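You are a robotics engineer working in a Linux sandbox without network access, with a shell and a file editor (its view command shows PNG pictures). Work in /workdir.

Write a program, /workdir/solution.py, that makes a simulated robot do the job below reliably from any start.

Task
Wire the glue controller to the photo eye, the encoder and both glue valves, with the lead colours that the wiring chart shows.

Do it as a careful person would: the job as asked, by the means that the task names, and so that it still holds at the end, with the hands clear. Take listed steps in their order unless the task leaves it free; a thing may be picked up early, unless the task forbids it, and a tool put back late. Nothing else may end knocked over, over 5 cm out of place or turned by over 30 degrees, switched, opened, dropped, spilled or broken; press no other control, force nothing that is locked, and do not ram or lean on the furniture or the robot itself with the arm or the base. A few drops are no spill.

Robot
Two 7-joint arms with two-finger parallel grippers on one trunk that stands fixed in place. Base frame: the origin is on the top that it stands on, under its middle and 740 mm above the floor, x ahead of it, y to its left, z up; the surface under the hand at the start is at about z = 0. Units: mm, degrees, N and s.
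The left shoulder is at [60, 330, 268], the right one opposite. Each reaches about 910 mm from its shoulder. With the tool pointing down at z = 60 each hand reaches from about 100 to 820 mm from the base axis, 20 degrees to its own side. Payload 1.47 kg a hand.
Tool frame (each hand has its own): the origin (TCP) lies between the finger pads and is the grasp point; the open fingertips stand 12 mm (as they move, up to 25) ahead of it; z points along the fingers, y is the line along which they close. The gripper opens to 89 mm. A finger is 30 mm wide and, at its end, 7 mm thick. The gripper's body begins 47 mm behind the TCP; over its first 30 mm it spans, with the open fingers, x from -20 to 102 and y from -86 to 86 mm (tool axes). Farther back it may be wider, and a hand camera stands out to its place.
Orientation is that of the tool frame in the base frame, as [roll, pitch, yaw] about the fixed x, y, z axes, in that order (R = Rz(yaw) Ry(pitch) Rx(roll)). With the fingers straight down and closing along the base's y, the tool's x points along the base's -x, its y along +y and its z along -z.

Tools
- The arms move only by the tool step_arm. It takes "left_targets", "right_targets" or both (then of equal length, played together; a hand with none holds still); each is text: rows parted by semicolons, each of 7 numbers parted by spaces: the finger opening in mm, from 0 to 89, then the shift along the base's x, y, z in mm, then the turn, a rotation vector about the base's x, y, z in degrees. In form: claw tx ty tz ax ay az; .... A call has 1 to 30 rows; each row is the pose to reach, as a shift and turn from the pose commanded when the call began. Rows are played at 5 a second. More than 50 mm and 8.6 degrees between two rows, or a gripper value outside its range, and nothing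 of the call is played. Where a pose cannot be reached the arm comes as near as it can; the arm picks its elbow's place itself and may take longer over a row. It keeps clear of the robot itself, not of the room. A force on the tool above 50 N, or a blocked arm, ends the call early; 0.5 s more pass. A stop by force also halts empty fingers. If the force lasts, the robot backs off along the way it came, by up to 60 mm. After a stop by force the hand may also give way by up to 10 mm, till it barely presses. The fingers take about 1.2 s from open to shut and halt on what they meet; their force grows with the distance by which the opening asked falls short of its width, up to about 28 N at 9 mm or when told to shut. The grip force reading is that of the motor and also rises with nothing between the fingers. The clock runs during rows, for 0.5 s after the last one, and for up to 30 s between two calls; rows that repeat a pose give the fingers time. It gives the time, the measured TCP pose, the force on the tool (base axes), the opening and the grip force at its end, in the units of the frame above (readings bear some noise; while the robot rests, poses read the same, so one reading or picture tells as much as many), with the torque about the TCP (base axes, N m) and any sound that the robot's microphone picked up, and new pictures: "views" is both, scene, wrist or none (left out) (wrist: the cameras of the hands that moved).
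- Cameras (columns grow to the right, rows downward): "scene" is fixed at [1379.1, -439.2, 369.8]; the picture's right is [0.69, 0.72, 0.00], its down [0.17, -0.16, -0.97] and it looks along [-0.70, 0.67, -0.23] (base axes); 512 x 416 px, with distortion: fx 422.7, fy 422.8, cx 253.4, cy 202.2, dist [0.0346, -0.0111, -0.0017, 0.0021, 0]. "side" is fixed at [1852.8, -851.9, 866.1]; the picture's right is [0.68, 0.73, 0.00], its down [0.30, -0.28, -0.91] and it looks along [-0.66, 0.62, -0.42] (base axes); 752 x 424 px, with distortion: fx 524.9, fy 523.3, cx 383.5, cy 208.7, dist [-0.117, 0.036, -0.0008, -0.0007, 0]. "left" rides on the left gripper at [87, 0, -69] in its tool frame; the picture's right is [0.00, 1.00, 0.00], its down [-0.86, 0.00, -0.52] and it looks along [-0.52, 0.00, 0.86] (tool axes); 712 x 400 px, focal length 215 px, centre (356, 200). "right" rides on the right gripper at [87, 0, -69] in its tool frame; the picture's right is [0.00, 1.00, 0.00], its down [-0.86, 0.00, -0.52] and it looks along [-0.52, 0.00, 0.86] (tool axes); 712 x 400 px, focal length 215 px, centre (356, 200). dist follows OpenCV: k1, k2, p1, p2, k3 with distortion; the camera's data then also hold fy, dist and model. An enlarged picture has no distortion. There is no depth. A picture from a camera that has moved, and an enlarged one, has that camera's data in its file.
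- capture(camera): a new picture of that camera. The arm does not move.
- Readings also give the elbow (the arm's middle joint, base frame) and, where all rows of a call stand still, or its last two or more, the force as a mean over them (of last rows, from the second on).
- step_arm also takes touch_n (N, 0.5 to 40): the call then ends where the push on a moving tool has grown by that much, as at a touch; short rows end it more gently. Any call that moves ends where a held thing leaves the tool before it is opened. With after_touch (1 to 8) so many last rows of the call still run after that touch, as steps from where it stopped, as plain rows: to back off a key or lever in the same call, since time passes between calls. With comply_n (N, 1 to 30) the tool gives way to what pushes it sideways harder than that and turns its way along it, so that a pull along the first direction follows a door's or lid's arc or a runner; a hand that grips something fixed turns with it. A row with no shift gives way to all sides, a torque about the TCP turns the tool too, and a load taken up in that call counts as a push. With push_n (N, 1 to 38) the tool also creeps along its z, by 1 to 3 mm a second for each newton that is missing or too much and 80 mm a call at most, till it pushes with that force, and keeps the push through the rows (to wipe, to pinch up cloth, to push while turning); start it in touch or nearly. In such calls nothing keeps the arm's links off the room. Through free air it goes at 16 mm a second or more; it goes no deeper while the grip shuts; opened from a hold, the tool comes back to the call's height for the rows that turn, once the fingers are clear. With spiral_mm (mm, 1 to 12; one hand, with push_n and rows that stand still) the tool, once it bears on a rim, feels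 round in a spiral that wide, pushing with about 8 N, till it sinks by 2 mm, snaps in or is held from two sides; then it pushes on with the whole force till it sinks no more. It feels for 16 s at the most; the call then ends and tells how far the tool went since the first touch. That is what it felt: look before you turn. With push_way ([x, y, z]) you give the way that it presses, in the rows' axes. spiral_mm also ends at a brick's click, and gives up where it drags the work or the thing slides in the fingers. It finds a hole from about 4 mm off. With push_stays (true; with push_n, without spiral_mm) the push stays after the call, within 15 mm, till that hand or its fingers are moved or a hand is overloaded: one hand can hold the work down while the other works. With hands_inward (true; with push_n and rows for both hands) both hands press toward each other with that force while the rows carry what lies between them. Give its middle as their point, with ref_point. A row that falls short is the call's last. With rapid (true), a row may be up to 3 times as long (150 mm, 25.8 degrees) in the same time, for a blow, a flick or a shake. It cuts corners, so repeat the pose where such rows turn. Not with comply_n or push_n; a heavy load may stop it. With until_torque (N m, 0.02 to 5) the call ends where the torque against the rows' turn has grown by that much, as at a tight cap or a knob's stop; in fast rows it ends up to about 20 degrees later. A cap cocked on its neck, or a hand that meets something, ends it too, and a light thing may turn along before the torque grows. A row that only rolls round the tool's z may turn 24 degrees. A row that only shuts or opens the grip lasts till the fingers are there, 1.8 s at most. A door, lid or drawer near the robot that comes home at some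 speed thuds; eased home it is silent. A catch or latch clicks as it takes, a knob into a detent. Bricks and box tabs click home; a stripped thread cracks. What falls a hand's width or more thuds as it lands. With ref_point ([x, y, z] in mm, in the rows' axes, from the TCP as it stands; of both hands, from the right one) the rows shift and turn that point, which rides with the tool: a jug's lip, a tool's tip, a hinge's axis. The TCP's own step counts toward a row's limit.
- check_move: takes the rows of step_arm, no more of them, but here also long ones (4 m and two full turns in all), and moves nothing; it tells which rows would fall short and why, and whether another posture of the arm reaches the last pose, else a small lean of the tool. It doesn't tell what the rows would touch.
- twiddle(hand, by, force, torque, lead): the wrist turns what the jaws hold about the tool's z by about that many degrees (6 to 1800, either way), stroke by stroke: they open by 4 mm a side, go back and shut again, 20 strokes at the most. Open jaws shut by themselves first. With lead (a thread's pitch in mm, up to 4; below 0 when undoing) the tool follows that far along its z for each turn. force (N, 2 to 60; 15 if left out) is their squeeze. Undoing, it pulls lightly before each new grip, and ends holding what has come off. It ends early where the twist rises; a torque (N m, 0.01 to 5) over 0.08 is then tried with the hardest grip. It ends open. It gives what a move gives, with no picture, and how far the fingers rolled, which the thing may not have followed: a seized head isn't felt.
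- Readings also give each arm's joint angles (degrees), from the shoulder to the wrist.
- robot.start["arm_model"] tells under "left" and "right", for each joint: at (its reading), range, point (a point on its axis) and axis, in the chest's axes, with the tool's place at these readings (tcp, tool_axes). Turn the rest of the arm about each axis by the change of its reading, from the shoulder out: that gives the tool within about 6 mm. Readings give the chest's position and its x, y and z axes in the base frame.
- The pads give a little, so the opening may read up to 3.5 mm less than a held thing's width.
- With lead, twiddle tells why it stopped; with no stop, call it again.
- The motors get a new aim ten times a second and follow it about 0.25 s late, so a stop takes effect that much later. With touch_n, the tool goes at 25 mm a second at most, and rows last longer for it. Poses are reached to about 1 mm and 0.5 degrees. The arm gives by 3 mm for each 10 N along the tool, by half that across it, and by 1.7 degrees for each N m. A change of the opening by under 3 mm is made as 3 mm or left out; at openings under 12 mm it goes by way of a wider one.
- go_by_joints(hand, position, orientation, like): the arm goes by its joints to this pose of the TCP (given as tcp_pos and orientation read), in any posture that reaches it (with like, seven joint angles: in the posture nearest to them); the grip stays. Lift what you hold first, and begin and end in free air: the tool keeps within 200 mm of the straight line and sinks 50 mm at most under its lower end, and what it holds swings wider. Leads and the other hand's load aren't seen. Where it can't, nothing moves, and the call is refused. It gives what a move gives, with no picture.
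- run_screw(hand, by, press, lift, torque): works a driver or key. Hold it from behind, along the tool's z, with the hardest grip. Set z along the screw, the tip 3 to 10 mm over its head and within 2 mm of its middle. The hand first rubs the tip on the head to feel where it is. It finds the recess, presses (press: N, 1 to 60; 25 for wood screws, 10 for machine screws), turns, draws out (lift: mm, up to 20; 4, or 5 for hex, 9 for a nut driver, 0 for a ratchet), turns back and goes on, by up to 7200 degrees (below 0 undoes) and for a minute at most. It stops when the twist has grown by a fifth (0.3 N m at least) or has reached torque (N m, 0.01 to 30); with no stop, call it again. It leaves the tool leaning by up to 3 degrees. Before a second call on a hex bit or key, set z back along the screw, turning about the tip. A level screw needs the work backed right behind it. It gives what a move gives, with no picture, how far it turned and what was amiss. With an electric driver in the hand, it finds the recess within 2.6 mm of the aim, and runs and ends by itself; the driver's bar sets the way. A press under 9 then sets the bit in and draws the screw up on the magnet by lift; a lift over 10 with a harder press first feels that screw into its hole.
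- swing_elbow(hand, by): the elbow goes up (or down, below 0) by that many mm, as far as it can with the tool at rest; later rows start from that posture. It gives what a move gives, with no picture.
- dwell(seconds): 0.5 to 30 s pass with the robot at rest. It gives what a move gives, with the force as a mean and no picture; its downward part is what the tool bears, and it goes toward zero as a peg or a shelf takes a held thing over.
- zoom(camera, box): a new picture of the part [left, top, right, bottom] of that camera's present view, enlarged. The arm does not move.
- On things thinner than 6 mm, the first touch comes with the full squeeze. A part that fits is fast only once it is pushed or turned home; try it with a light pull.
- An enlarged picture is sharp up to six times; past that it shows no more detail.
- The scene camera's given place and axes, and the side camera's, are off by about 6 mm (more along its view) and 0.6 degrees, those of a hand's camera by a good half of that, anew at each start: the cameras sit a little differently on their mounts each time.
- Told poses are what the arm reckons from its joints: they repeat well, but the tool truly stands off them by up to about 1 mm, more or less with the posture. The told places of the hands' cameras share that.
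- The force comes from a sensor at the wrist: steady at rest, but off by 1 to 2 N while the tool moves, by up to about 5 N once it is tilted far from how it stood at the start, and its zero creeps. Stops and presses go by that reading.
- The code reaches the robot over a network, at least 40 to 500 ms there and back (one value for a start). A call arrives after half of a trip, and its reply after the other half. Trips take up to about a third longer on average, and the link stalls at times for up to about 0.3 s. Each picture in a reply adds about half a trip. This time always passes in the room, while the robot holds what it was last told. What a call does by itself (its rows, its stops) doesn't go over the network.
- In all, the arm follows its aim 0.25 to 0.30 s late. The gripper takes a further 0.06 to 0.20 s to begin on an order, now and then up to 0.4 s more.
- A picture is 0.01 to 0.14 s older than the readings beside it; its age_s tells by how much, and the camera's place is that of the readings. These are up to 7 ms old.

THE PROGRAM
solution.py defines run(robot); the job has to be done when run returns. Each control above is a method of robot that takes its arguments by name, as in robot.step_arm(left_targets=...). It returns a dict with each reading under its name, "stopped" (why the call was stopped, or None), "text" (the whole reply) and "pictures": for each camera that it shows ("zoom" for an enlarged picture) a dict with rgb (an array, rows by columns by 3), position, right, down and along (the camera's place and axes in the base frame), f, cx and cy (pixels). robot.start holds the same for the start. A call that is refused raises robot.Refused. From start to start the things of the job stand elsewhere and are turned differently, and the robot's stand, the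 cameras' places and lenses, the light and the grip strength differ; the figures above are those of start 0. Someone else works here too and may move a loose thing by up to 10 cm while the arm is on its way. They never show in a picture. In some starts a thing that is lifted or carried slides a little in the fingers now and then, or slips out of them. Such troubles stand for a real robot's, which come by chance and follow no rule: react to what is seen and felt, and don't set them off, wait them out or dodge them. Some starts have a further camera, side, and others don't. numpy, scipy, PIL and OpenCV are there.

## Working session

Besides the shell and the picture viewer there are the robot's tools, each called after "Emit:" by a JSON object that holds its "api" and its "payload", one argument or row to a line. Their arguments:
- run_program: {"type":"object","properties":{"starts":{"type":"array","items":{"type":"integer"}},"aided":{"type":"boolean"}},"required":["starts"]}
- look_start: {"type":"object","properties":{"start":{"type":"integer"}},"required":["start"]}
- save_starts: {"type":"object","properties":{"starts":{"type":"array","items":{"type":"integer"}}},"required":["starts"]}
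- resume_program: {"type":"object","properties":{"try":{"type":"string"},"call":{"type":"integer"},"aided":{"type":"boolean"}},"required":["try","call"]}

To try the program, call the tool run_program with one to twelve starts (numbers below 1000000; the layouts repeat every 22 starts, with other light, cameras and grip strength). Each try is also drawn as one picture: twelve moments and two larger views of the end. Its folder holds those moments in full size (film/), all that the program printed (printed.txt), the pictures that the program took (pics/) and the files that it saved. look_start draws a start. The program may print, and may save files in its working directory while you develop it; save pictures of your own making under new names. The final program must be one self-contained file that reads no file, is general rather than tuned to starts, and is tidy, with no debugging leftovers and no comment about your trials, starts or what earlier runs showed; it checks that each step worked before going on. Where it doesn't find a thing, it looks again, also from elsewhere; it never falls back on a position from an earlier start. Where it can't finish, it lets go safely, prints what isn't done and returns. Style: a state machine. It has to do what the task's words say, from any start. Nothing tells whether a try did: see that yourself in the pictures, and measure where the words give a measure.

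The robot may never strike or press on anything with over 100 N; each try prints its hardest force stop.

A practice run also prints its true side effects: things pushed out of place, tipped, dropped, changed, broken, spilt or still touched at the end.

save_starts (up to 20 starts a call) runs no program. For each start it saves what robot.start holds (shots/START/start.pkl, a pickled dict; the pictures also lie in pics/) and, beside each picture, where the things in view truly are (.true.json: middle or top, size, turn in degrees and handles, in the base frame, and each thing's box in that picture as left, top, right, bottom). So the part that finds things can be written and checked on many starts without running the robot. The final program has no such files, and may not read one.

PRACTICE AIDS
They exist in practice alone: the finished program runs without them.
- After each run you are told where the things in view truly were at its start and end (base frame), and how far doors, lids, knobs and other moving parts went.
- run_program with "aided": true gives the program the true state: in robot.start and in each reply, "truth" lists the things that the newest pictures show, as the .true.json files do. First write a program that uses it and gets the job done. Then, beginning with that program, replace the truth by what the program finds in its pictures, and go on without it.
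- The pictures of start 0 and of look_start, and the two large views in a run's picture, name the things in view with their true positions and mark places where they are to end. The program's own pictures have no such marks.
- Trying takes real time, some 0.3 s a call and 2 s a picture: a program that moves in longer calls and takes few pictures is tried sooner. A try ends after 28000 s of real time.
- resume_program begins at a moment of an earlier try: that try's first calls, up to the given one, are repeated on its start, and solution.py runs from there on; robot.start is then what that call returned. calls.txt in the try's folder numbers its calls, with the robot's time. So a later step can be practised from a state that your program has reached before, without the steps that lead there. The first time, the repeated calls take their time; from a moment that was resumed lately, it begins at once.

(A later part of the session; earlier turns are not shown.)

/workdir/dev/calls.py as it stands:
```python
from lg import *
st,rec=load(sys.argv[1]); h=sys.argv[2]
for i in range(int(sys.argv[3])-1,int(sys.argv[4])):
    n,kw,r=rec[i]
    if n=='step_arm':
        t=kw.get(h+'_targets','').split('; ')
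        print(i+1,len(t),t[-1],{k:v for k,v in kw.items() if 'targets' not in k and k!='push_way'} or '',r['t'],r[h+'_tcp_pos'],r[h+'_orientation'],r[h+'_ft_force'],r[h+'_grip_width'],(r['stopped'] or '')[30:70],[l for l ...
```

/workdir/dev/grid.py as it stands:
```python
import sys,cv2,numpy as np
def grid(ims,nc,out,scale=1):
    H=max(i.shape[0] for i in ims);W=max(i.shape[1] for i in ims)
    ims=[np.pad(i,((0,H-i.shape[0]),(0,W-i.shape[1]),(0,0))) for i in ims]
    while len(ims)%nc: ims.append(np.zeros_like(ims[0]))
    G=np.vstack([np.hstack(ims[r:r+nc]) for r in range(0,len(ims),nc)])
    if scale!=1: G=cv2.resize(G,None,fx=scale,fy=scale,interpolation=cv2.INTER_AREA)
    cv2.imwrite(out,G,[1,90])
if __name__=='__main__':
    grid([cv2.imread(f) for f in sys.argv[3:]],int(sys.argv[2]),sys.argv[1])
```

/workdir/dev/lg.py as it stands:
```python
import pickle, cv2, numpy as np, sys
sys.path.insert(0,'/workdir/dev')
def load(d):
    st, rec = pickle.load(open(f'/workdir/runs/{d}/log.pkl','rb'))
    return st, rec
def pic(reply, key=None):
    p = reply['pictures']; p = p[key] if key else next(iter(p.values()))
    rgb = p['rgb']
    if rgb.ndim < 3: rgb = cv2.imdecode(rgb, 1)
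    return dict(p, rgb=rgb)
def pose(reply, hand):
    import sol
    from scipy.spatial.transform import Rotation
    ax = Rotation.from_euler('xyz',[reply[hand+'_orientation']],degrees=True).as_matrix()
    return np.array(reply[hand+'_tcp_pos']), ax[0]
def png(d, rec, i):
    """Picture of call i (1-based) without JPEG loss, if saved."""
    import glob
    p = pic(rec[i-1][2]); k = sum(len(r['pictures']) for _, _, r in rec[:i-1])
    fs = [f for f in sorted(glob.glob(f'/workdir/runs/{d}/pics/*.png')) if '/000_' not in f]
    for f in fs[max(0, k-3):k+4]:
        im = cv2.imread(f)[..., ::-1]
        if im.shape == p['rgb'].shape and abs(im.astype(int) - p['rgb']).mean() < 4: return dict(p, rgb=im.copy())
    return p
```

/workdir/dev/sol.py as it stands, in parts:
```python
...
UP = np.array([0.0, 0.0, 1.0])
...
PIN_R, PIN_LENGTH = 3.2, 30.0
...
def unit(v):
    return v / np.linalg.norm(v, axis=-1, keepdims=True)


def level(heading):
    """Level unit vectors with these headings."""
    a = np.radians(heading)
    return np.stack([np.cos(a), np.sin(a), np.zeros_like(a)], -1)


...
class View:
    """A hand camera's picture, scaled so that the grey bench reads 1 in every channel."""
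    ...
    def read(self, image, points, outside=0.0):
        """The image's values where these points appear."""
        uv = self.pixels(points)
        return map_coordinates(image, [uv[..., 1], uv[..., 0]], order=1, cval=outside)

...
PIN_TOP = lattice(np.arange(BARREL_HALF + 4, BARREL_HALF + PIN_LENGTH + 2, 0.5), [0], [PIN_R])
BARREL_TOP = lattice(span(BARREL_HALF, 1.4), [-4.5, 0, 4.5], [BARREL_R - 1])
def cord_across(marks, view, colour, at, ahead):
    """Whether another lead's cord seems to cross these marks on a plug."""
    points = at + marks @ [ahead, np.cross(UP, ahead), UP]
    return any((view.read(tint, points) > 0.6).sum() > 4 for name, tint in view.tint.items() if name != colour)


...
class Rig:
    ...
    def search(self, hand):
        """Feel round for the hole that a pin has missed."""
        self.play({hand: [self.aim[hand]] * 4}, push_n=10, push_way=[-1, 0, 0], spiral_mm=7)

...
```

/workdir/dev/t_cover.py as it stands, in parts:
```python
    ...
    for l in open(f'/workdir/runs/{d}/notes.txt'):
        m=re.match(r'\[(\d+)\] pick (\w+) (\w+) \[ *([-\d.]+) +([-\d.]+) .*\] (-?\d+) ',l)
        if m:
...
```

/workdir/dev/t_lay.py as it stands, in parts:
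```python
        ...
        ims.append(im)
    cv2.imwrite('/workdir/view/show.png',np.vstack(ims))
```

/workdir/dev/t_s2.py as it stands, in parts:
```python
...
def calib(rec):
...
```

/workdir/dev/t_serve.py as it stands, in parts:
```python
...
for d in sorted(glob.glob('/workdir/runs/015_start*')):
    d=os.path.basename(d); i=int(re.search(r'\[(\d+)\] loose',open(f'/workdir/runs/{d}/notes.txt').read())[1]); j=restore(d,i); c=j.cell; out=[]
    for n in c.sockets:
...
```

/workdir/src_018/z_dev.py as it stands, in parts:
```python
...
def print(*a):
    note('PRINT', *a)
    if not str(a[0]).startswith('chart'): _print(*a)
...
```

Emit:
{"api": "run_program", "payload": {
  "starts": [22,23,26,28,29,34,35,37,38,42,46,55]
}}

```text
start 22: the program ran to its end; ended at 361 s after 232 calls; force stops 0; side effects: none; picture: runs/023_start22/film.png
truly, at the start (base frame, mm): yellow lead middle [675.0, -183.0, 3.0]; yellow plug middle [637.0, 0.0, 7.0], turned -145.0 degrees; yellow plug middle [694.0, 3.0, 7.0], turned 1.0 degrees; green lead middle [677.0, 362.0, 3.0]; green plug middle [672.0, 175.0, 7.0], turned -36.0 degrees; green plug middle [728.0, 182.0, 7.0], turned -168.0 degrees; red lead middle [777.0, 458.0, 3.0]; red plug middle [750.0, 273.0, 7.0], turned -177.0 degrees; red plug middle [806.0, 274.0, 7.0], turned -175.0 degrees; blue lead middle [802.0, -94.0, 3.0]; blue plug middle [757.0, 86.0, 7.0], turned 3.0 degrees; blue plug middle [813.0, 92.0, 7.0], turned -47.0 degrees; wiring chart middle [322.0, 21.0, 133.0], turned 101.0 degrees
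truly, at the end (base frame, mm): yellow lead middle [731.0, -40.0, 16.0]; yellow plug middle [569.0, -195.0, 45.0], turned 88.0 degrees; yellow plug middle [569.0, 123.0, 45.0], turned -89.0 degrees; green lead middle [671.0, 411.0, 17.0]; green plug middle [569.0, 231.0, 45.0], turned 92.0 degrees; green plug middle [569.0, 495.0, 45.0], turned 92.0 degrees; red lead middle [734.0, 223.0, 16.0]; red plug middle [569.0, 365.0, 45.0], turned 93.0 degrees; red plug middle [569.0, 69.0, 45.0], turned 92.0 degrees; blue lead middle [710.0, 31.0, 18.0]; blue plug middle [569.0, 177.0, 45.0], turned 86.0 degrees; blue plug middle [569.0, -65.0, 45.0], turned 90.0 degrees
Setback: the fingers do not hold the lead as they should (0.0 mm)
All four leads are plugged in.

start 23: the program ran to its end; ended at 366 s after 221 calls; force stops 0; side effects: none; picture: runs/023_start23/film.png
truly, at the start (base frame, mm): yellow lead middle [738.0, -140.0, 3.0]; yellow plug middle [667.0, 32.0, 7.0], turned -134.0 degrees; yellow plug middle [722.0, 45.0, 7.0], turned 12.0 degrees; green lead middle [749.0, 439.0, 3.0]; green plug middle [630.0, 295.0, 7.0], turned -34.0 degrees; green plug middle [678.0, 266.0, 7.0], turned 158.0 degrees; red lead middle [609.0, 295.0, 31.0]; red plug middle [648.0, 118.0, 7.0], turned -149.0 degrees; red plug middle [696.0, 146.0, 7.0], turned -149.0 degrees; blue lead middle [824.0, -15.0, 3.0]; blue plug middle [751.0, 156.0, 7.0], turned 12.0 degrees; blue plug middle [805.0, 170.0, 7.0], turned -37.0 degrees; wiring chart middle [288.0, 101.0, 133.0], turned 90.0 degrees
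truly, at the end (base frame, mm): yellow lead middle [729.0, -40.0, 15.0]; yellow plug middle [569.0, -195.0, 45.0], turned 88.0 degrees; yellow plug middle [569.0, 123.0, 45.0], turned -88.0 degrees; green lead middle [711.0, 359.0, 17.0]; green plug middle [569.0, 495.0, 45.0], turned 123.0 degrees; green plug middle [569.0, 231.0, 45.0], turned -92.0 degrees; red lead middle [687.0, 271.0, 18.0]; red plug middle [569.0, 365.0, 45.0], turned -91.0 degrees; red plug middle [569.0, 69.0, 45.0], turned -90.0 degrees; blue lead middle [708.0, 26.0, 17.0]; blue plug middle [569.0, 177.0, 45.0], turned 89.0 degrees; blue plug middle [569.0, -65.0, 45.0], turned 89.0 degrees
All four leads are plugged in.

start 26: the program ran to its end; ended at 399 s after 231 calls; force stops 0; side effects: none; picture: runs/023_start26/film.png
truly, at the start (base frame, mm): yellow lead middle [633.0, -45.0, 3.0]; yellow plug middle [638.0, 145.0, 7.0], turned -157.0 degrees; yellow plug middle [687.0, 116.0, 7.0], turned -32.0 degrees; green lead middle [649.0, 472.0, 3.0]; green plug middle [639.0, 292.0, 7.0], turned -175.0 degrees; green plug middle [698.0, 286.0, 7.0], turned -169.0 degrees; red lead middle [712.0, 502.0, 3.0]; red plug middle [768.0, 330.0, 7.0], turned -164.0 degrees; red plug middle [822.0, 347.0, 7.0], turned -149.0 degrees; blue lead middle [794.0, -110.0, 3.0]; blue plug middle [791.0, 76.0, 7.0], turned -10.0 degrees; blue plug middle [847.0, 68.0, 7.0], turned -60.0 degrees; wiring chart middle [295.0, 126.0, 76.0], turned 89.0 degrees
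truly, at the end (base frame, mm): yellow lead middle [722.0, -17.0, 14.0]; yellow plug middle [569.0, -195.0, 45.0], turned 90.0 degrees; yellow plug middle [569.0, 123.0, 45.0], turned 88.0 degrees; green lead middle [660.0, 416.0, 16.0]; green plug middle [569.0, 231.0, 45.0], turned 92.0 degrees; green plug middle [569.0, 495.0, 45.0], turned 92.0 degrees; red lead middle [700.0, 280.0, 18.0]; red plug middle [569.0, 365.0, 45.0], turned -91.0 degrees; red plug middle [569.0, 69.0, 45.0], turned 97.0 degrees; blue lead middle [681.0, 11.0, 17.0]; blue plug middle [569.0, 177.0, 45.0], turned 89.0 degrees; blue plug middle [569.0, -65.0, 45.0], turned 90.0 degrees
All four leads are plugged in.

start 28: the program ran to its end; ended at 526 s after 276 calls; force stops 0; side effects: none; picture: runs/023_start28/film.png
truly, at the start (base frame, mm): yellow lead middle [620.0, -147.0, 3.0]; yellow plug middle [586.0, 39.0, 7.0], turned -144.0 degrees; yellow plug middle [639.0, 21.0, 7.0], turned -21.0 degrees; green lead middle [670.0, 366.0, 4.0]; green plug middle [604.0, 191.0, 7.0], turned 169.0 degrees; green plug middle [659.0, 181.0, 7.0], turned 169.0 degrees; red lead middle [732.0, 481.0, 3.0]; red plug middle [773.0, 301.0, 7.0], turned 0.0 degrees; red plug middle [822.0, 318.0, 7.0], turned -155.0 degrees; blue lead middle [858.0, -120.0, -1.0]; blue plug middle [778.0, 47.0, 7.0], turned 17.0 degrees; blue plug middle [833.0, 65.0, 7.0], turned 17.0 degrees; wiring chart middle [311.0, -11.0, 133.0], turned 88.0 degrees
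truly, at the end (base frame, mm): yellow lead middle [747.0, 49.0, 13.0]; yellow plug middle [572.0, 44.0, 7.0], turned -172.0 degrees; yellow plug middle [721.0, 192.0, 8.0], turned -53.0 degrees; green lead middle [650.0, 424.0, 18.0]; green plug middle [569.0, 495.0, 45.0], turned 90.0 degrees; green plug middle [569.0, 231.0, 45.0], turned 92.0 degrees; red lead middle [690.0, 220.0, 27.0]; red plug middle [569.0, 365.0, 45.0], turned -93.0 degrees; red plug middle [569.0, 69.0, 45.0], turned 89.0 degrees; blue lead middle [740.0, 41.0, 16.0]; blue plug middle [569.0, -65.0, 45.0], turned -89.0 degrees; blue plug middle [569.0, 177.0, 45.0], turned -92.0 degrees
Setback: the plug cannot be gripped where it is
Setback: the plug cannot be gripped where it is
Setback: the plug cannot be gripped where it is
Setback: the plug cannot be gripped where it is
Setback: the plug cannot be gripped where it is
Setback: the plug cannot be gripped where it is
Setback: the plug cannot be gripped where it is
Setback: the plug cannot be gripped where it is
Setback: the plug cannot be gripped where it is
Setback: the plug cannot be gripped where it is
Not done: TRIGGER to PHOTO EYE

start 29: the program ran to its end; ended at 421 s after 279 calls; force stops 0; side effects: none; picture: runs/023_start29/film.png
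truly, at the start (base frame, mm): yellow lead middle [641.0, -207.0, 3.0]; yellow plug middle [638.0, -17.0, 7.0], turned -160.0 degrees; yellow plug middle [688.0, -43.0, 7.0], turned -29.0 degrees; green lead middle [744.0, 400.0, 4.0]; green plug middle [634.0, 249.0, 7.0], turned -20.0 degrees; green plug middle [685.0, 225.0, 7.0], turned 54.0 degrees; red lead middle [689.0, 299.0, 3.0]; red plug middle [639.0, 119.0, 7.0], turned 176.0 degrees; red plug middle [695.0, 113.0, 7.0], turned 176.0 degrees; blue lead middle [750.0, -140.0, 3.0]; blue plug middle [781.0, 43.0, 7.0], turned -20.0 degrees; blue plug middle [834.0, 26.0, 7.0], turned -69.0 degrees; wiring chart middle [293.0, -25.0, 133.0], turned 89.0 degrees
truly, at the end (base frame, mm): yellow lead middle [623.0, -96.0, 14.0]; yellow plug middle [569.0, 123.0, 45.0], turned -84.0 degrees; yellow plug middle [569.0, -195.0, 45.0], turned 90.0 degrees; green lead middle [720.0, 362.0, 17.0]; green plug middle [569.0, 231.0, 45.0], turned -162.0 degrees; green plug middle [569.0, 495.0, 45.0], turned 90.0 degrees; red lead middle [669.0, 256.0, 18.0]; red plug middle [569.0, 69.0, 45.0], turned 93.0 degrees; red plug middle [569.0, 365.0, 45.0], turned 91.0 degrees; blue lead middle [637.0, -15.0, 21.0]; blue plug middle [569.0, 177.0, 45.0], turned 89.0 degrees; blue plug middle [569.0, -65.0, 45.0], turned 90.0 degrees
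Setback: the fingers came down on something
Setback: the fingers do not hold the lead as they should (0.0 mm)
Setback: the fingers do not hold the lead as they should (0.0 mm)
All four leads are plugged in.

start 34: the program ran to its end; ended at 334 s after 228 calls; force stops 0; side effects: none; picture: runs/023_start34/film.png
truly, at the start (base frame, mm): yellow lead middle [721.0, -109.0, 3.0]; yellow plug middle [674.0, 63.0, 7.0], turned 6.0 degrees; yellow plug middle [716.0, 77.0, 7.0], turned -10.0 degrees; green lead middle [613.0, 481.0, 4.0]; green plug middle [604.0, 293.0, 7.0], turned 13.0 degrees; green plug middle [657.0, 312.0, 7.0], turned -158.0 degrees; red lead middle [701.0, 497.0, 3.0]; red plug middle [741.0, 315.0, 7.0], turned -156.0 degrees; red plug middle [793.0, 335.0, 7.0], turned -154.0 degrees; blue lead middle [774.0, -133.0, 3.0]; blue plug middle [772.0, 53.0, 7.0], turned 174.0 degrees; blue plug middle [830.0, 45.0, 7.0], turned -14.0 degrees; wiring chart middle [297.0, 81.0, 133.0], turned 93.0 degrees
truly, at the end (base frame, mm): yellow lead middle [731.0, -22.0, 17.0]; yellow plug middle [569.0, -195.0, 45.0], turned 88.0 degrees; yellow plug middle [569.0, 123.0, 45.0], turned -87.0 degrees; green lead middle [707.0, 381.0, 16.0]; green plug middle [569.0, 231.0, 45.0], turned -91.0 degrees; green plug middle [569.0, 495.0, 45.0], turned -92.0 degrees; red lead middle [734.0, 220.0, 15.0]; red plug middle [569.0, 365.0, 45.0], turned 91.0 degrees; red plug middle [569.0, 69.0, 45.0], turned -92.0 degrees; blue lead middle [735.0, 21.0, 16.0]; blue plug middle [569.0, -65.0, 45.0], turned 89.0 degrees; blue plug middle [569.0, 177.0, 45.0], turned -89.0 degrees
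All four leads are plugged in.

start 35: the program ran to its end; ended at 323 s after 212 calls; force stops 0; side effects: none; picture: runs/023_start35/film.png
truly, at the start (base frame, mm): yellow lead middle [654.0, -85.0, 3.0]; yellow plug middle [672.0, 104.0, 7.0], turned -164.0 degrees; yellow plug middle [720.0, 73.0, 7.0], turned -34.0 degrees; green lead middle [632.0, 438.0, 3.0]; green plug middle [640.0, 252.0, 7.0], turned -32.0 degrees; green plug middle [695.0, 263.0, 7.0], turned -164.0 degrees; red lead middle [746.0, 393.0, 3.0]; red plug middle [754.0, 207.0, 7.0], turned -166.0 degrees; red plug middle [809.0, 218.0, 7.0], turned -164.0 degrees; blue lead middle [831.0, -90.0, 3.0]; blue plug middle [791.0, 91.0, 7.0], turned 2.0 degrees; blue plug middle [846.0, 95.0, 7.0], turned -48.0 degrees; wiring chart middle [328.0, 28.0, 133.0], turned 100.0 degrees
truly, at the end (base frame, mm): yellow lead middle [728.0, -30.0, 16.0]; yellow plug middle [569.0, -195.0, 45.0], turned -88.0 degrees; yellow plug middle [569.0, 123.0, 45.0], turned -89.0 degrees; green lead middle [642.0, 428.0, 17.0]; green plug middle [569.0, 231.0, 45.0], turned 92.0 degrees; green plug middle [569.0, 495.0, 45.0], turned 89.0 degrees; red lead middle [733.0, 222.0, 15.0]; red plug middle [569.0, 365.0, 45.0], turned 92.0 degrees; red plug middle [569.0, 69.0, 45.0], turned 95.0 degrees; blue lead middle [713.0, 36.0, 15.0]; blue plug middle [569.0, 177.0, 45.0], turned 89.0 degrees; blue plug middle [569.0, -65.0, 45.0], turned 88.0 degrees
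All four leads are plugged in.

start 37: the program ran to its end; ended at 452 s after 263 calls; force stops 0; side effects: none; picture: runs/023_start37/film.png
truly, at the start (base frame, mm): yellow lead middle [674.0, -74.0, 3.0]; yellow plug middle [605.0, 99.0, 7.0], turned -135.0 degrees; yellow plug middle [660.0, 112.0, 7.0], turned 11.0 degrees; green lead middle [673.0, 483.0, 3.0]; green plug middle [575.0, 316.0, 7.0], turned -32.0 degrees; green plug middle [630.0, 311.0, 7.0], turned -16.0 degrees; red lead middle [689.0, 322.0, 3.0]; red plug middle [719.0, 139.0, 7.0], turned -159.0 degrees; red plug middle [773.0, 156.0, 7.0], turned -153.0 degrees; blue lead middle [831.0, -168.0, 3.0]; blue plug middle [762.0, 5.0, 7.0], turned 11.0 degrees; blue plug middle [816.0, 17.0, 7.0], turned -64.0 degrees; wiring chart middle [274.0, -26.0, 133.0], turned 89.0 degrees
truly, at the end (base frame, mm): yellow lead middle [707.0, -38.0, 15.0]; yellow plug middle [569.0, 123.0, 45.0], turned -89.0 degrees; yellow plug middle [569.0, -195.0, 45.0], turned 89.0 degrees; green lead middle [709.0, 370.0, 18.0]; green plug middle [569.0, 231.0, 45.0], turned -91.0 degrees; green plug middle [569.0, 495.0, 45.0], turned 91.0 degrees; red lead middle [644.0, 270.0, 18.0]; red plug middle [569.0, 69.0, 45.0], turned 92.0 degrees; red plug middle [569.0, 365.0, 45.0], turned 91.0 degrees; blue lead middle [738.0, 29.0, 16.0]; blue plug middle [569.0, -65.0, 45.0], turned 90.0 degrees; blue plug middle [569.0, 177.0, 45.0], turned -90.0 degrees
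Setback: the plug cannot be gripped where it is
All four leads are plugged in.

start 38: the program ran to its end; ended at 354 s after 234 calls; force stops 0; side effects: none; picture: runs/023_start38/film.png
truly, at the start (base frame, mm): yellow lead middle [597.0, -56.0, 28.0]; yellow plug middle [614.0, 116.0, 7.0], turned -36.0 degrees; yellow plug middle [668.0, 99.0, 7.0], turned -19.0 degrees; green lead middle [647.0, 498.0, 3.0]; green plug middle [649.0, 312.0, 7.0], turned -34.0 degrees; green plug middle [704.0, 321.0, 7.0], turned -165.0 degrees; red lead middle [750.0, 454.0, 3.0]; red plug middle [771.0, 270.0, 7.0], turned -162.0 degrees; red plug middle [825.0, 284.0, 7.0], turned -160.0 degrees; blue lead middle [740.0, -67.0, 3.0]; blue plug middle [775.0, 115.0, 7.0], turned -22.0 degrees; blue plug middle [828.0, 97.0, 7.0], turned -71.0 degrees
truly, at the end (base frame, mm): yellow lead middle [586.0, -98.0, 39.0]; yellow plug middle [569.0, -195.0, 45.0], turned -89.0 degrees; yellow plug middle [569.0, 123.0, 45.0], turned 89.0 degrees; green lead middle [636.0, 426.0, 16.0]; green plug middle [569.0, 231.0, 45.0], turned 91.0 degrees; green plug middle [569.0, 495.0, 45.0], turned 91.0 degrees; red lead middle [734.0, 221.0, 15.0]; red plug middle [569.0, 365.0, 45.0], turned 92.0 degrees; red plug middle [569.0, 69.0, 45.0], turned 92.0 degrees; blue lead middle [642.0, -11.0, 22.0]; blue plug middle [569.0, 177.0, 45.0], turned 89.0 degrees; blue plug middle [569.0, -65.0, 45.0], turned 90.0 degrees
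All four leads are plugged in.

start 42: the program ran to its end; ended at 415 s after 225 calls; force stops 0; side effects: none; picture: runs/023_start42/film.png
truly, at the start (base frame, mm): yellow lead middle [577.0, -192.0, 30.0]; yellow plug middle [614.0, -18.0, 7.0], turned -43.0 degrees; yellow plug middle [660.0, -50.0, 7.0], turned -37.0 degrees; green lead middle [699.0, 301.0, 3.0]; green plug middle [673.0, 116.0, 7.0], turned -43.0 degrees; green plug middle [729.0, 117.0, 7.0], turned -174.0 degrees; red lead middle [743.0, 526.0, 3.0]; red plug middle [764.0, 342.0, 7.0], turned -162.0 degrees; red plug middle [818.0, 356.0, 7.0], turned -160.0 degrees; blue lead middle [747.0, -191.0, 3.0]; blue plug middle [783.0, -9.0, 7.0], turned -22.0 degrees; blue plug middle [835.0, -28.0, 7.0], turned -72.0 degrees; wiring chart middle [302.0, -20.0, 133.0], turned 84.0 degrees
truly, at the end (base frame, mm): yellow lead middle [628.0, -103.0, 22.0]; yellow plug middle [569.0, 123.0, 45.0], turned -90.0 degrees; yellow plug middle [569.0, -195.0, 45.0], turned -90.0 degrees; green lead middle [712.0, 363.0, 17.0]; green plug middle [569.0, 231.0, 45.0], turned 91.0 degrees; green plug middle [569.0, 495.0, 45.0], turned 91.0 degrees; red lead middle [735.0, 220.0, 16.0]; red plug middle [569.0, 365.0, 45.0], turned 91.0 degrees; red plug middle [569.0, 69.0, 45.0], turned 90.0 degrees; blue lead middle [741.0, 50.0, 16.0]; blue plug middle [569.0, -65.0, 45.0], turned 87.0 degrees; blue plug middle [569.0, 177.0, 45.0], turned 89.0 degrees
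All four leads are plugged in.

start 46: the program ran to its end; ended at 430 s after 246 calls; force stops 0; side effects: none; picture: runs/023_start46/film.png
truly, at the start (base frame, mm): yellow lead middle [603.0, -55.0, 3.0]; yellow plug middle [617.0, 133.0, 7.0], turned -158.0 degrees; yellow plug middle [661.0, 98.0, 7.0], turned -40.0 degrees; green lead middle [731.0, 458.0, 3.0]; green plug middle [629.0, 302.0, 7.0], turned 152.0 degrees; green plug middle [680.0, 281.0, 7.0], turned 165.0 degrees; red lead middle [806.0, 476.0, 3.0]; red plug middle [763.0, 300.0, 7.0], turned 167.0 degrees; red plug middle [812.0, 288.0, 7.0], turned -179.0 degrees; blue lead middle [799.0, -88.0, 3.0]; blue plug middle [740.0, 88.0, 7.0], turned 8.0 degrees; blue plug middle [795.0, 98.0, 7.0], turned -42.0 degrees; wiring chart middle [318.0, 52.0, 133.0], turned 102.0 degrees
truly, at the end (base frame, mm): yellow lead middle [704.0, -37.0, 16.0]; yellow plug middle [569.0, 123.0, 45.0], turned 89.0 degrees; yellow plug middle [569.0, -195.0, 45.0], turned 89.0 degrees; green lead middle [739.0, 360.0, 16.0]; green plug middle [569.0, 495.0, 45.0], turned 91.0 degrees; green plug middle [569.0, 231.0, 45.0], turned -98.0 degrees; red lead middle [735.0, 223.0, 16.0]; red plug middle [569.0, 365.0, 45.0], turned 94.0 degrees; red plug middle [569.0, 69.0, 45.0], turned 90.0 degrees; blue lead middle [739.0, 31.0, 17.0]; blue plug middle [569.0, -65.0, 45.0], turned 90.0 degrees; blue plug middle [569.0, 177.0, 45.0], turned 89.0 degrees
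All four leads are plugged in.

start 55: the program ran to its end; ended at 434 s after 243 calls; force stops 0; side effects: none; picture: runs/023_start55/film.png
truly, at the start (base frame, mm): yellow lead middle [613.0, -203.0, 3.0]; yellow plug middle [617.0, -15.0, 7.0], turned -152.0 degrees; yellow plug middle [663.0, -49.0, 7.0], turned -38.0 degrees; green lead middle [627.0, 468.0, 2.0]; green plug middle [628.0, 281.0, 7.0], turned 2.0 degrees; green plug middle [683.0, 295.0, 7.0], turned -164.0 degrees; red lead middle [741.0, 430.0, 3.0]; red plug middle [731.0, 244.0, 7.0], turned -172.0 degrees; red plug middle [787.0, 249.0, 7.0], turned -170.0 degrees; blue lead middle [836.0, -118.0, 2.0]; blue plug middle [744.0, 44.0, 7.0], turned 21.0 degrees; blue plug middle [796.0, 64.0, 7.0], turned 21.0 degrees; wiring chart middle [285.0, -12.0, 133.0], turned 91.0 degrees
truly, at the end (base frame, mm): yellow lead middle [683.0, -59.0, 20.0]; yellow plug middle [569.0, 123.0, 45.0], turned -87.0 degrees; yellow plug middle [569.0, -195.0, 45.0], turned 88.0 degrees; green lead middle [650.0, 431.0, 15.0]; green plug middle [569.0, 231.0, 45.0], turned -91.0 degrees; green plug middle [569.0, 495.0, 45.0], turned 91.0 degrees; red lead middle [735.0, 219.0, 16.0]; red plug middle [569.0, 365.0, 45.0], turned 91.0 degrees; red plug middle [569.0, 69.0, 45.0], turned 92.0 degrees; blue lead middle [741.0, 51.0, 17.0]; blue plug middle [569.0, -65.0, 45.0], turned 89.0 degrees; blue plug middle [569.0, 177.0, 45.0], turned -88.0 degrees
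Setback: a move was stopped: stopped in row 12 (right hand): the held thing left the tool; the commanded pose is now the measured one
All four leads are plugged in.
```

```bash
cd /workdir; cut -c1-150 runs/023_start28/notes.txt | sed -n 10,32p; for s in 22 29 37 55; do echo == $s; grep -B4 -A2 Setback runs/023_start$s/notes.txt | cut -c1-170; done
```

```text
[17] loose 2 y(583,30,70|1.8) y(636,11,70|1.8) g(606,196,-102|1.8) g(661,191,-102|1.8) r(772,308,-76|1.8) r(819,325,-67|1.8) b(835,55,108|1.8) b(780,3
[19] tow left [624. -24.   2.] -105 206 [ 802.  289.   37. -129.    8.   10.]
[23]   down False 0.8 [0.6 0.4 1.9]
[24]   closed [0.6 0.2 2. ] 3.2 [ 0.7 -0.5  0.2] 
[33] loose 2 y(583,30,69|1.8) y(769,250,-126|1.7) g(661,192,-99|1.8) g(606,202,-101|1.8) r(771,309,-78|1.8) r(819,325,-67|1.8) b(835,55,110|1.8) b(781
[35] PRINT Setback: the plug cannot be gripped where it is
[38] loose 2 y(583,30,68|1.8) y(768,250,-126|1.7) g(605,196,-102|1.8) g(661,191,-99|1.8) r(771,309,-78|1.8) r(819,325,-67|1.8) b(835,55,107|1.8) b(780
[40] PRINT Setback: the plug cannot be gripped where it is
[43] loose 2 y(583,30,69|1.8) y(770,258,-121|1.7) g(605,196,-102|1.8) g(661,191,-102|1.8) r(771,309,-78|1.8) r(819,325,-67|1.8) b(835,55,108|1.8) b(78
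[45] PRINT Setback: the plug cannot be gripped where it is
[48] loose 2 y(583,30,69|1.8) y(768,249,-125|1.7) g(605,196,-101|1.8) g(661,191,-102|1.8) r(819,325,-67|1.8) r(771,309,-78|1.8) b(835,55,108|1.8) b(78
[50] PRINT Setback: the plug cannot be gripped where it is
[53] loose 2 y(583,30,69|1.8) y(769,250,-126|1.7) g(661,191,-102|1.8) g(606,202,-100|1.8) r(819,325,-67|1.8) r(771,309,-78|1.8) b(835,55,107|1.8) b(78
[55] PRINT Setback: the plug cannot be gripped where it is
[58] loose 2 y(583,30,69|1.8) y(770,258,-120|1.7) g(661,187,-102|1.8) g(606,201,-102|1.8) r(819,325,-67|1.8) r(771,309,-78|1.8) b(835,55,107|1.8) b(78
[60] PRINT Setback: the plug cannot be gripped where it is
[63] loose 2 y(583,30,68|1.8) y(769,250,-126|1.7) g(606,202,-102|1.8) g(661,191,-100|1.8) r(819,325,-67|1.8) r(771,309,-78|1.8) b(835,55,107|1.8) b(78
[65] PRINT Setback: the plug cannot be gripped where it is
[68] loose 2 y(583,30,68|1.8) y(769,249,-126|1.7) g(661,191,-100|1.8) g(605,196,-102|1.8) r(819,325,-67|1.8) r(771,309,-77|1.8) b(835,55,109|1.8) b(78
[70] PRINT Setback: the plug cannot be gripped where it is
[73] loose 2 y(583,30,69|1.8) y(769,249,-127|1.7) g(606,197,-102|1.8) g(661,191,-100|1.8) r(819,325,-67|1.8) r(771,309,-77|1.8) b(835,55,107|1.8) b(78
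[75] PRINT Setback: the plug cannot be gripped where it is
[78] loose 2 y(583,30,68|1.8) y(769,249,-125|1.7) g(661,191,-100|1.8) g(606,202,-100|1.8) r(819,325,-67|1.8) r(771,309,-78|1.8) b(781,37,106|1.8) b(83
== 22
[169] pick left blue [814.5 167.8   7. ] 97 VALVE B nan (-17, -8, False, 14.0) 5.3
[171] pick left blue [814.6 167.9   7. ] 96 VALVE B 0.0 (-8, -16, False, 14.0) 4.8
[175]   down False 1.8 [-3.9  0.3  7.7]
[176]   closed [-1.  -0.5 10.1] 0.0 [ 3.2 -0.9  8.4] DRAW
[176] PRINT Setback: the fingers do not hold the lead as they should (0.0 mm)
[181] loose 2 b(826,170,97|1.7)
[183] pick left blue [823.8 168.4   7. ] 96 VALVE B nan (-25, -12, False, 14.0) 6.3
== 29
[30]   pushed True -2.4 [23.8  0.3  1.4] 14.1 [-1.3  0.2 -0.1  0.6  3.6 -0.4]
[36] loose 2 y(763,39,67|1.8) g(692,235,-117|1.8) g(642,259,-119|1.8) r(699,124,-98|1.8) r(640,124,-97|1.7) b(834,18,72|1.8) b(781,35,70|1.8)
[39] pick left yellow [760.   37.1   7. ] 65 PHOTO EYE 32.0 (4, -12, False, 14.0) 15.2
[41] pick left yellow [759.9  36.    7. ] 66 PHOTO EYE 32.0 (4, -12, False, 14.0) 15.5
[44] PRINT Setback: the fingers came down on something
[49] loose 2 y(764,39,66|1.8) g(692,235,-117|1.8) g(642,259,-118|1.8) r(698,124,-98|1.8) r(640,123,-99|1.6) b(834,17,73|1.8) b(781,35,70|1.8)
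[51] pick left yellow [759.8  37.5   7. ] 68 PHOTO EYE nan (33, -16, False, 14.0) 14.9
[55]   down False 2.3 [-0.8 -1.4  8.5]
[56]   closed [-1.  -1.4 12.8] 0.0 [ 2.9 -1.3  8.6] 
[56] PRINT Setback: the fingers do not hold the lead as they should (0.0 mm)
[61] loose 2 y(770,39,71|1.8) g(692,235,-117|1.8) g(642,258,-118|1.8) r(695,118,-99|1.8) r(639,123,-97|1.7) b(834,18,72|1.8) b(786,34,68|1.8)
[63] pick right yellow [767.7  37.6   7. ] 66 PHOTO EYE nan (33, -16, False, 14.0) 16.2
[65] pick right yellow [767.8  38.7   7. ] 65 PHOTO EYE nan (33, -16, False, 14.0) 16.1
[69]   down False 2.4 [-1.6 -2.1  7.6]
[70]   closed [-1.8 -0.9  9.9] 0.0 [2.1 1.4 8.6] 
[70] PRINT Setback: the fingers do not hold the lead as they should (0.0 mm)
[75] loose 2 y(775,40,64|1.8) g(692,235,-117|1.8) g(642,259,-118|1.8) r(698,124,-99|1.8) r(640,124,-95|1.6) b(834,17,71|1.8) b(792,33,66|1.8)
[77] pick left yellow [771.8  37.5   7. ] 64 PHOTO EYE nan (33, -16, False, 6.4) 15.9
== 37
[11] PRINT chart: SPEED - green - ENCODER
[14] {'GLUE 1': [568.2, 70.2], 'TRIGGER': [568.2, 124.2], 'GLUE 2': [568.2, 178.2], 'SPEED': [568.2, 232.2], 'VALVE A': [568.8, 365.6], 'PHOTO EYE': [568.0, -194.5], 'VAL
[17] bench (array([ 478.2, -448. ]), array([880., 748.]))
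[17] loose 2 y(609,92,102|1.6) y(664,105,101|1.6) g(582,331,-112|1.7) g(636,321,-107|1.6) r(720,148,-70|1.7) r(773,165,-72|1.7) b(821,9,103|1.7) b(767,-4,101|1.7)
[19] PRINT Setback: the plug cannot be gripped where it is
[22] loose 2 y(609,92,101|1.6) y(664,105,101|1.6) g(637,321,-106|1.7) g(582,331,-113|1.7) r(720,148,-71|1.8) r(773,165,-69|1.8) b(821,9,104|1.7) b(767,-3,101|1.7)
[24] pick left yellow [609.3  87.7   7. ] 102 PHOTO EYE nan (0, 20, False, 14.0) 6.3
== 55
[48] pick right yellow [670.4  96.6   7. ] 97 PHOTO EYE 0.0 (4, -12, False, 14.0) 3.5
[54]   down False -0.8 [-0.4 -0.7  2.8]
[55]   closed [-0.5  0.6  2.1] 14.0 [ 0.2 -0.1 -0.2] 
[58] STOPPED stopped in row 12 (right hand): the held thing left the tool; the commanded pose is now the measured one
[58] PRINT Setback: a move was stopped: stopped in row 12 (right hand): the held thing left the tool; the commanded pose is now the measured one
[62] loose 2 y(666,-24,135|1.7) g(627,290,-78|1.8) g(682,304,-75|1.7) r(788,257,-86|1.8) r(732,251,-84|1.7) b(803,55,110|1.8) b(750,35,109|1.8)
[64] pick right yellow [664.8 -25.9   7. ] 137 PHOTO EYE 0.0 (4, 0, False, 14.0) 4.2
```

```bash
cd /workdir; cat > dev/t_multi.py <<'E'
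"""t_multi.py ncols scale RUN:call ..."""
from lg import *
from grid import grid
ims=[]; cache={}
for a in sys.argv[3:]:
    d,i=a.split(':'); i=int(i)
    if d not in cache: cache[d]=load(d)
    st,rec=cache[d]
    while not rec[i-1][2]['pictures']: i-=1
    im=pic(rec[i-1][2])['rgb'][...,::-1].copy(); cv2.putText(im,f"{d.split('start')[1]}:{i}",(5,25),0,0.9,(255,0,255),2); ims.append(im)
grid(ims,int(sys.argv[1]),'/workdir/view/show.png',float(sys.argv[2]))
E
python3 dev/t_multi.py 3 0.75 023_start28:17 023_start28:19 023_start28:35 023_start22:171 023_start29:41 023_start29:51 023_start29:65 023_start29:36 023_start55:48; python3 dev/calls.py 023_start22 left 170 177;  python3 dev/calls.py 023_start29 left 52 57
```

```text
170 3 26.00 0.66 -23.19 8.36 15.73 1.93 2.23  264.4 [797.9, 189.7, 106.3] [-171.7, -16.8, -85.3] [-0.2, -0.3, 0.3] 25.6  
172 2 26.00 -2.57 -17.27 -33.30 9.66 -6.93 0.88  265.8 [795.7, 172.4, 72.9] [-164.0, -7.8, -86.1] [-0.2, -0.1, 0.5] 25.6  
173 1 26.00 7.44 -2.86 -24.75 -0.00 0.00 0.00  266.7 [802.5, 168.7, 47.1] [-164.1, -7.8, -86.1] [-0.4, 0.1, -0.4] 25.6  
174 4 26.00 5.43 -2.09 -14.93 0.00 -0.00 -0.00 {'touch_n': 6} 268.1 [808.1, 166.4, 34.5] [-164.1, -7.8, -86.1] [-1.5, -0.4, 2.9] 25.6  
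175 1 26.00 0.00 0.00 -4.97 0.00 0.00 0.00  268.9 [808.6, 166.8, 33.6] [-164.0, -7.8, -86.1] [-3.9, 0.3, 7.7] 26.0  
176 1 0.00 0.00 0.00 0.00 0.00 0.00 0.00  270.3 [811.4, 166.6, 37.9] [-163.2, -7.7, -86.2] [-1.0, -0.5, 10.1] 0.0  
177 1 19.00 0.00 0.00 0.00 0.00 0.00 0.00  272.0 [811.3, 166.8, 37.4] [-163.2, -7.7, -86.2] [-0.2, 0.1, 0.2] 18.8  
52 1 26.00 11.94 11.66 -28.22 -0.00 -0.00 2.00  78.3 [734.1, 19.1, 69.5] [-160.9, 31.4, -101.7] [0.1, -0.9, 0.5] 25.5  
53 1 26.00 10.88 10.88 -20.96 0.00 0.00 0.00  79.8 [745.1, 30.0, 48.0] [-160.8, 31.4, -101.7] [0.4, -1.0, 0.5] 25.5  
54 4 26.00 7.95 7.95 -12.16 0.00 0.00 0.00 {'touch_n': 6} 81.2 [752.8, 37.8, 37.4] [-160.7, 31.3, -101.7] [-0.7, -1.7, 4.4] 25.5  
55 2 26.00 0.00 0.00 -5.47 0.00 0.00 0.00  82.2 [755.1, 37.2, 36.9] [-160.0, 31.2, -101.3] [-0.8, -1.4, 8.5] 26.0  
56 1 0.00 0.00 0.00 0.00 0.00 0.00 0.00  83.6 [755.3, 36.9, 40.5] [-159.5, 31.3, -101.0] [-1.0, -1.4, 12.8] 0.0  
57 1 19.00 0.00 0.00 0.00 0.00 0.00 0.00  85.2 [755.4, 36.9, 40.2] [-159.6, 31.3, -101.0] [0.4, -1.0, 0.6] 18.7  
```

View /workdir/view/show.png

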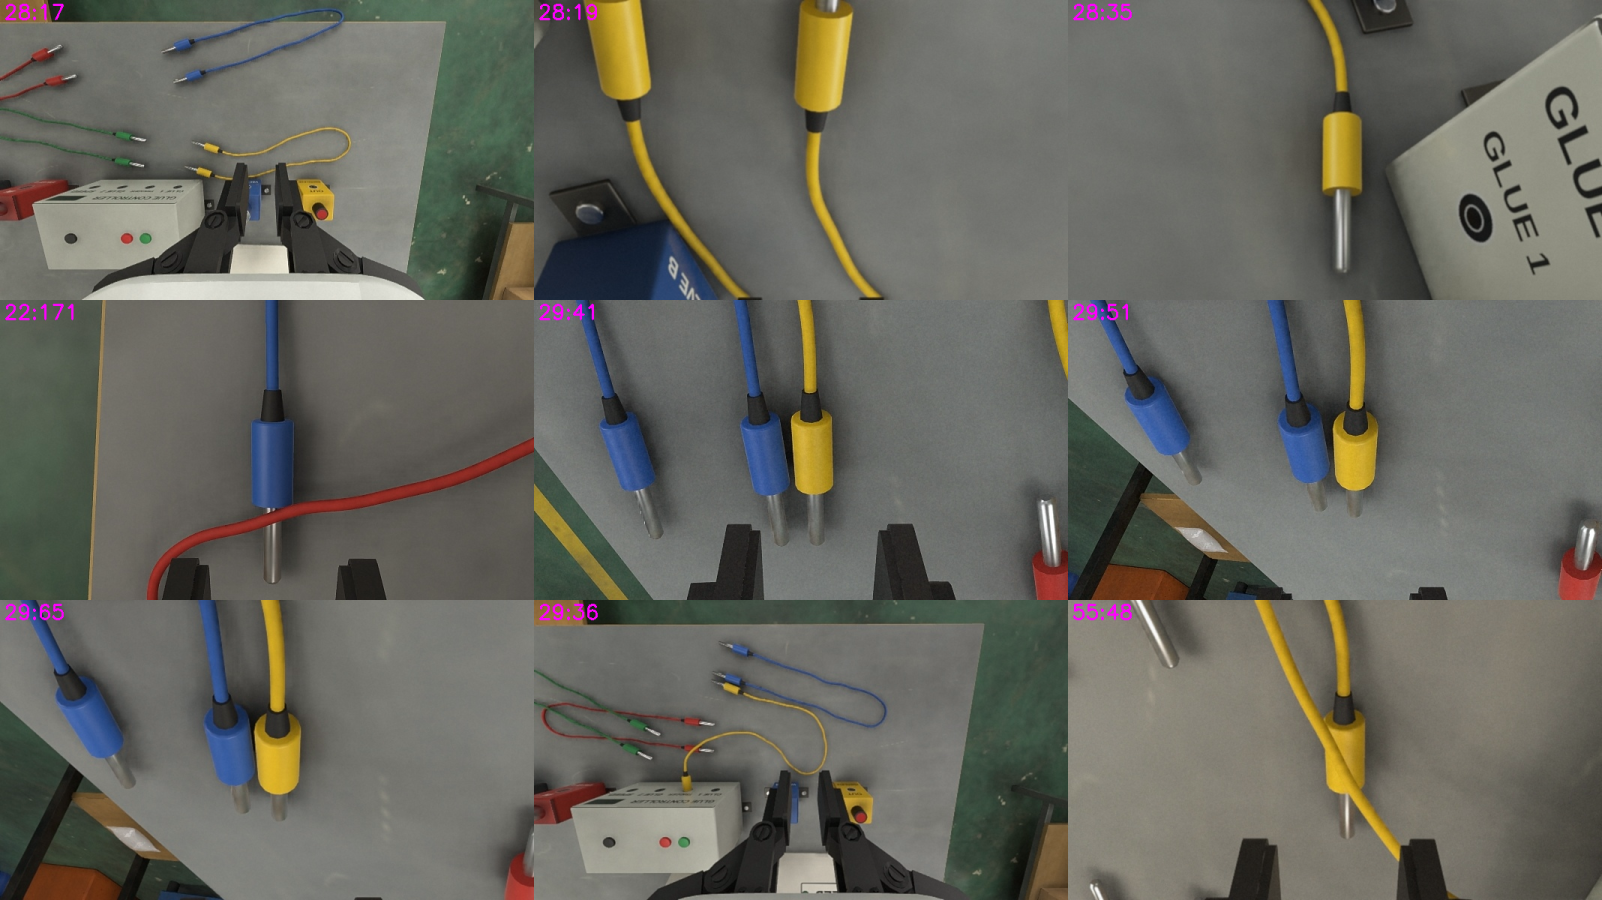

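```bash
cd /workdir; cat dev/t_s2.py | head -20; cat > dev/t_cross.py <<'E'
from lg import *
import sol,re,glob,os
from sol import *
from t_s2 import calib
from grid import grid
ims=[];n=0
for d in sorted(glob.glob('/workdir/runs/018_start*')+glob.glob('/workdir/runs/023_start*')):
    d=os.path.basename(d); st,rec=load(d); C=calib(rec); out=[]
    for l in open(f'/workdir/runs/{d}/notes.txt'):
        m=re.match(r'\[(\d+)\] pick (\w+) (\w+) \[ *([-\d.]+) +([-\d.]+) .*\] (-?\d+) ',l)
        if m:
            n+=1
            p=pic(rec[int(m[1])-1][2]); v=View(p,*C[m[2]]); at=np.array([float(m[4]),float(m[5]),7]); ahead=level(float(m[6])); c=m[3]
            aside=unit(np.cross(v.eye-at,ahead)); t=v.tint[c]
            s=np.arange(-26,30,0.5)[:,None]*ahead+at
            b=min((v.read(t,s+k*10.5*aside)>0.6).sum() for k in (-1,1))
            pn=(v.read(t,at+np.arange(22,46,0.5)[:,None]*ahead+PIN_R*UP)>0.6).sum()
            o=cord_across(BARREL_TOP,v,c,at,ahead),cord_across(PIN_TOP,v,c,at,ahead)
            if b>2 or pn>2 or any(o):
                im=p['rgb'][...,::-1].copy(); cv2.putText(im,f"{d[1:3]}.{d[9:]}:{m[1]} b{b} p{pn} {o[0]:d}{o[1]:d}",(5,35),0,1.2,(255,0,255),3); ims.append(im)
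print(n,len(ims))
grid(ims[:30],6,'/workdir/view/show.png',0.37)
E
python3 dev/t_cross.py
```

```text
from lg import *
import sol
from grid import grid
def calib(rec):
    last=None; out={}
    for i,(n,kw,r) in enumerate(rec[:9]):
        if n=='step_arm': last=r
        if n=='capture': bc=sol.bench_colour(pic(r))
        if n=='zoom':
            hand=kw['camera']; p=pic(r); tcp,ax=pose(last,hand); w=last[hand+'_grip_width']
            e,c=sol.mount_error(sol.View(p,np.zeros(3),bc),tcp,ax,w)
            out[hand]=(e,bc)
    return out
if __name__=='__main__':
  ims=[]
  for s in (0,3,4,12):
    st,rec=load(f'014_start{s}'); C=calib(rec)
    for i,(n,kw,r) in enumerate(rec[:24]):
        if n=='zoom' and tuple(kw['box'])==tuple(map(float,sol.ROW_BOX)):
            hand=kw['camera']; p=pic(r); v=sol.View(p,*C[hand])
263 23
```

View /workdir/view/show.png

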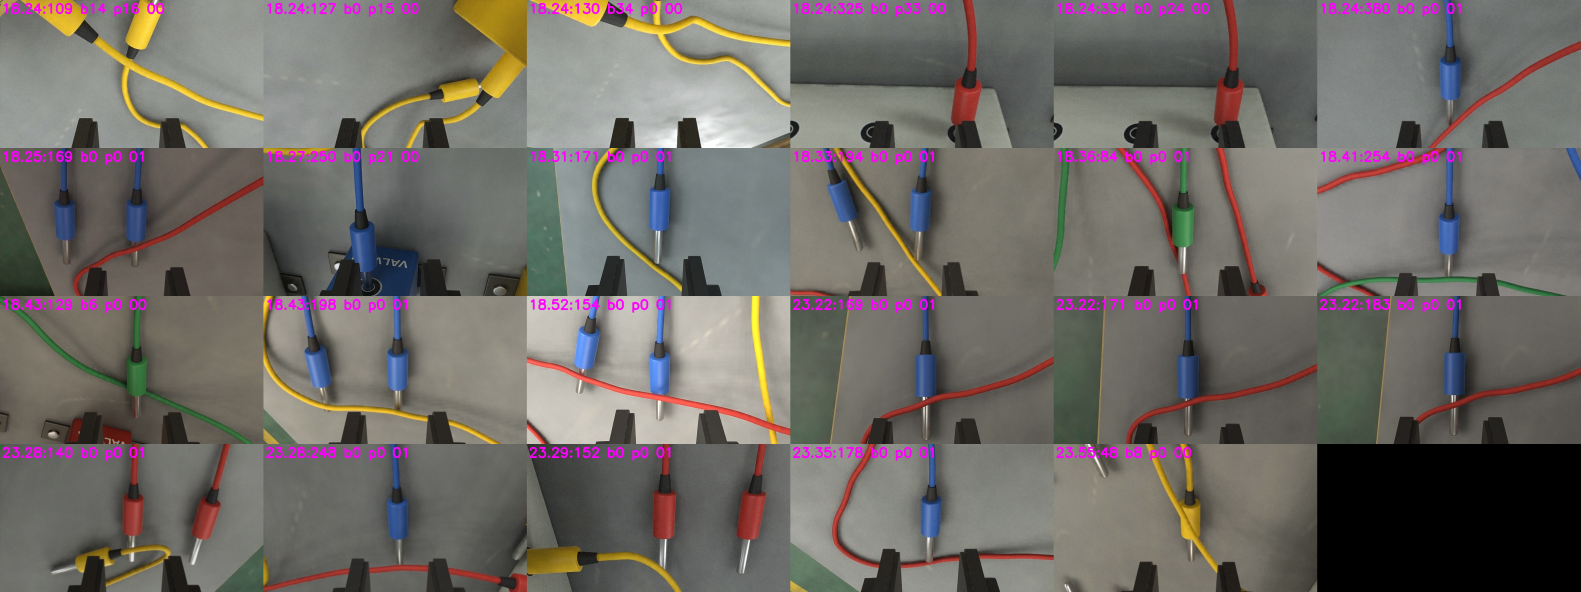

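```bash
cd /workdir; cat > dev/t_cost.py <<'E'
import re,glob,sys
rows=[]
for f in sorted(sum((glob.glob(f'/workdir/runs/{p}_start*/notes.txt') for p in sys.argv[1:]),[])):
    last=None
    for l in open(f):
        m=re.match(r'\[(\d+)\] pick .* (nan|[-\d.]+) (\(.*\)) ([\d.]+)$',l)
        if m: last=(float(m[4]),m[3],m[2],f.split('/')[-2],m[1])
        elif last and re.search('Setback|laid|pushed',l):
            rows.append((*last,'ok' if 'Setback' not in l else l.split('Setback: ')[1][:40].strip())); last=None
import numpy as np
for a,b in ((0,1),(1,2),(2,3),(3,4),(4,5),(5,6),(6,7),(7,9),(9,99)):
    r=[x for x in rows if a<=x[0]<b]; print(a,b,len(r),sum(x[-1]!='ok' for x in r))
for x in sorted(rows):
    if x[-1]!='ok' or x[0]>7: print(x)
E
python3 dev/t_cost.py 018 023
```

```text
0 1 110 2
1 2 50 1
2 3 6 1
3 4 7 1
4 5 19 1
5 6 15 3
6 7 11 1
7 9 13 2
9 99 8 4
(0.8, '(4, 4, False, 14.0)', '0.0', '018_start33', '19', 'the fingers came down on something')
(0.8, '(4, 4, False, 14.0)', '0.0', '018_start33', '29', 'the fingers came down on something')
(1.2, '(10, 0, False, 14.0)', '0.0', '018_start43', '116', 'a move was stopped: stopped in row 12 (l')
(2.3, '(4, 4, False, 14.0)', '0.0', '018_start33', '38', 'the fingers came down on something')
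(3.5, '(4, -12, False, 14.0)', '0.0', '023_start55', '48', 'a move was stopped: stopped in row 12 (r')
(4.8, '(-8, -16, False, 14.0)', '0.0', '023_start22', '171', 'the fingers do not hold the lead as they')
(5.2, '(-8, 16, False, 14.0)', '12.0', '018_start24', '21', 'the plug has slipped in the fingers')
(5.6, '(7, 4, False, 14.0)', '-22.0', '018_start24', '109', 'the fingers do not hold the lead as they')
(5.8, '(4, 0, True, 6.4)', 'nan', '018_start24', '325', 'the plug cannot be gripped where it is')
(6.0, '(0, 0, True, 6.4)', 'nan', '018_start24', '334', 'the plug cannot be gripped where it is')
(7.4, '(33, 16, False, 14.0)', 'nan', '018_start43', '19', 'ok')
(7.5, '(-8, -20, False, 6.4)', 'nan', '023_start38', '184', 'ok')
(8.3, '(-33, -4, False, 6.4)', 'nan', '023_start28', '178', 'ok')
(8.4, '(4, -28, False, 6.4)', 'nan', '023_start26', '183', 'ok')
(8.4, '(4, -28, False, 6.4)', 'nan', '023_start34', '178', 'ok')
(8.5, '(-25, 0, False, 14.0)', 'nan', '018_start52', '175', 'ok')
(8.5, '(4, 0, False, 14.0)', '0.0', '018_start27', '253', 'the plug is no longer where it was')
(8.6, '(0, -28, False, 6.4)', 'nan', '023_start29', '230', 'ok')
(8.8, '(4, 0, False, 14.0)', '0.0', '018_start27', '222', 'the plug is no longer where it was')
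(10.1, '(25, -12, False, 14.0)', 'nan', '023_start35', '163', 'ok')
(10.2, '(4, 0, True, 6.4)', 'nan', '018_start24', '130', 'the plug is no longer where it was')
(11.1, '(-42, -12, False, 14.0)', 'nan', '023_start28', '233', 'ok')
(12.0, '(33, -12, False, 14.0)', 'nan', '018_start36', '152', 'ok')
(14.9, '(33, -16, False, 14.0)', 'nan', '023_start29', '51', 'the fingers do not hold the lead as they')
(15.5, '(4, -12, False, 14.0)', '32.0', '023_start29', '41', 'the fingers came down on something')
(15.9, '(33, -16, False, 6.4)', 'nan', '023_start29', '77', 'ok')
(16.1, '(33, -16, False, 14.0)', 'nan', '023_start29', '65', 'the fingers do not hold the lead as they')
```

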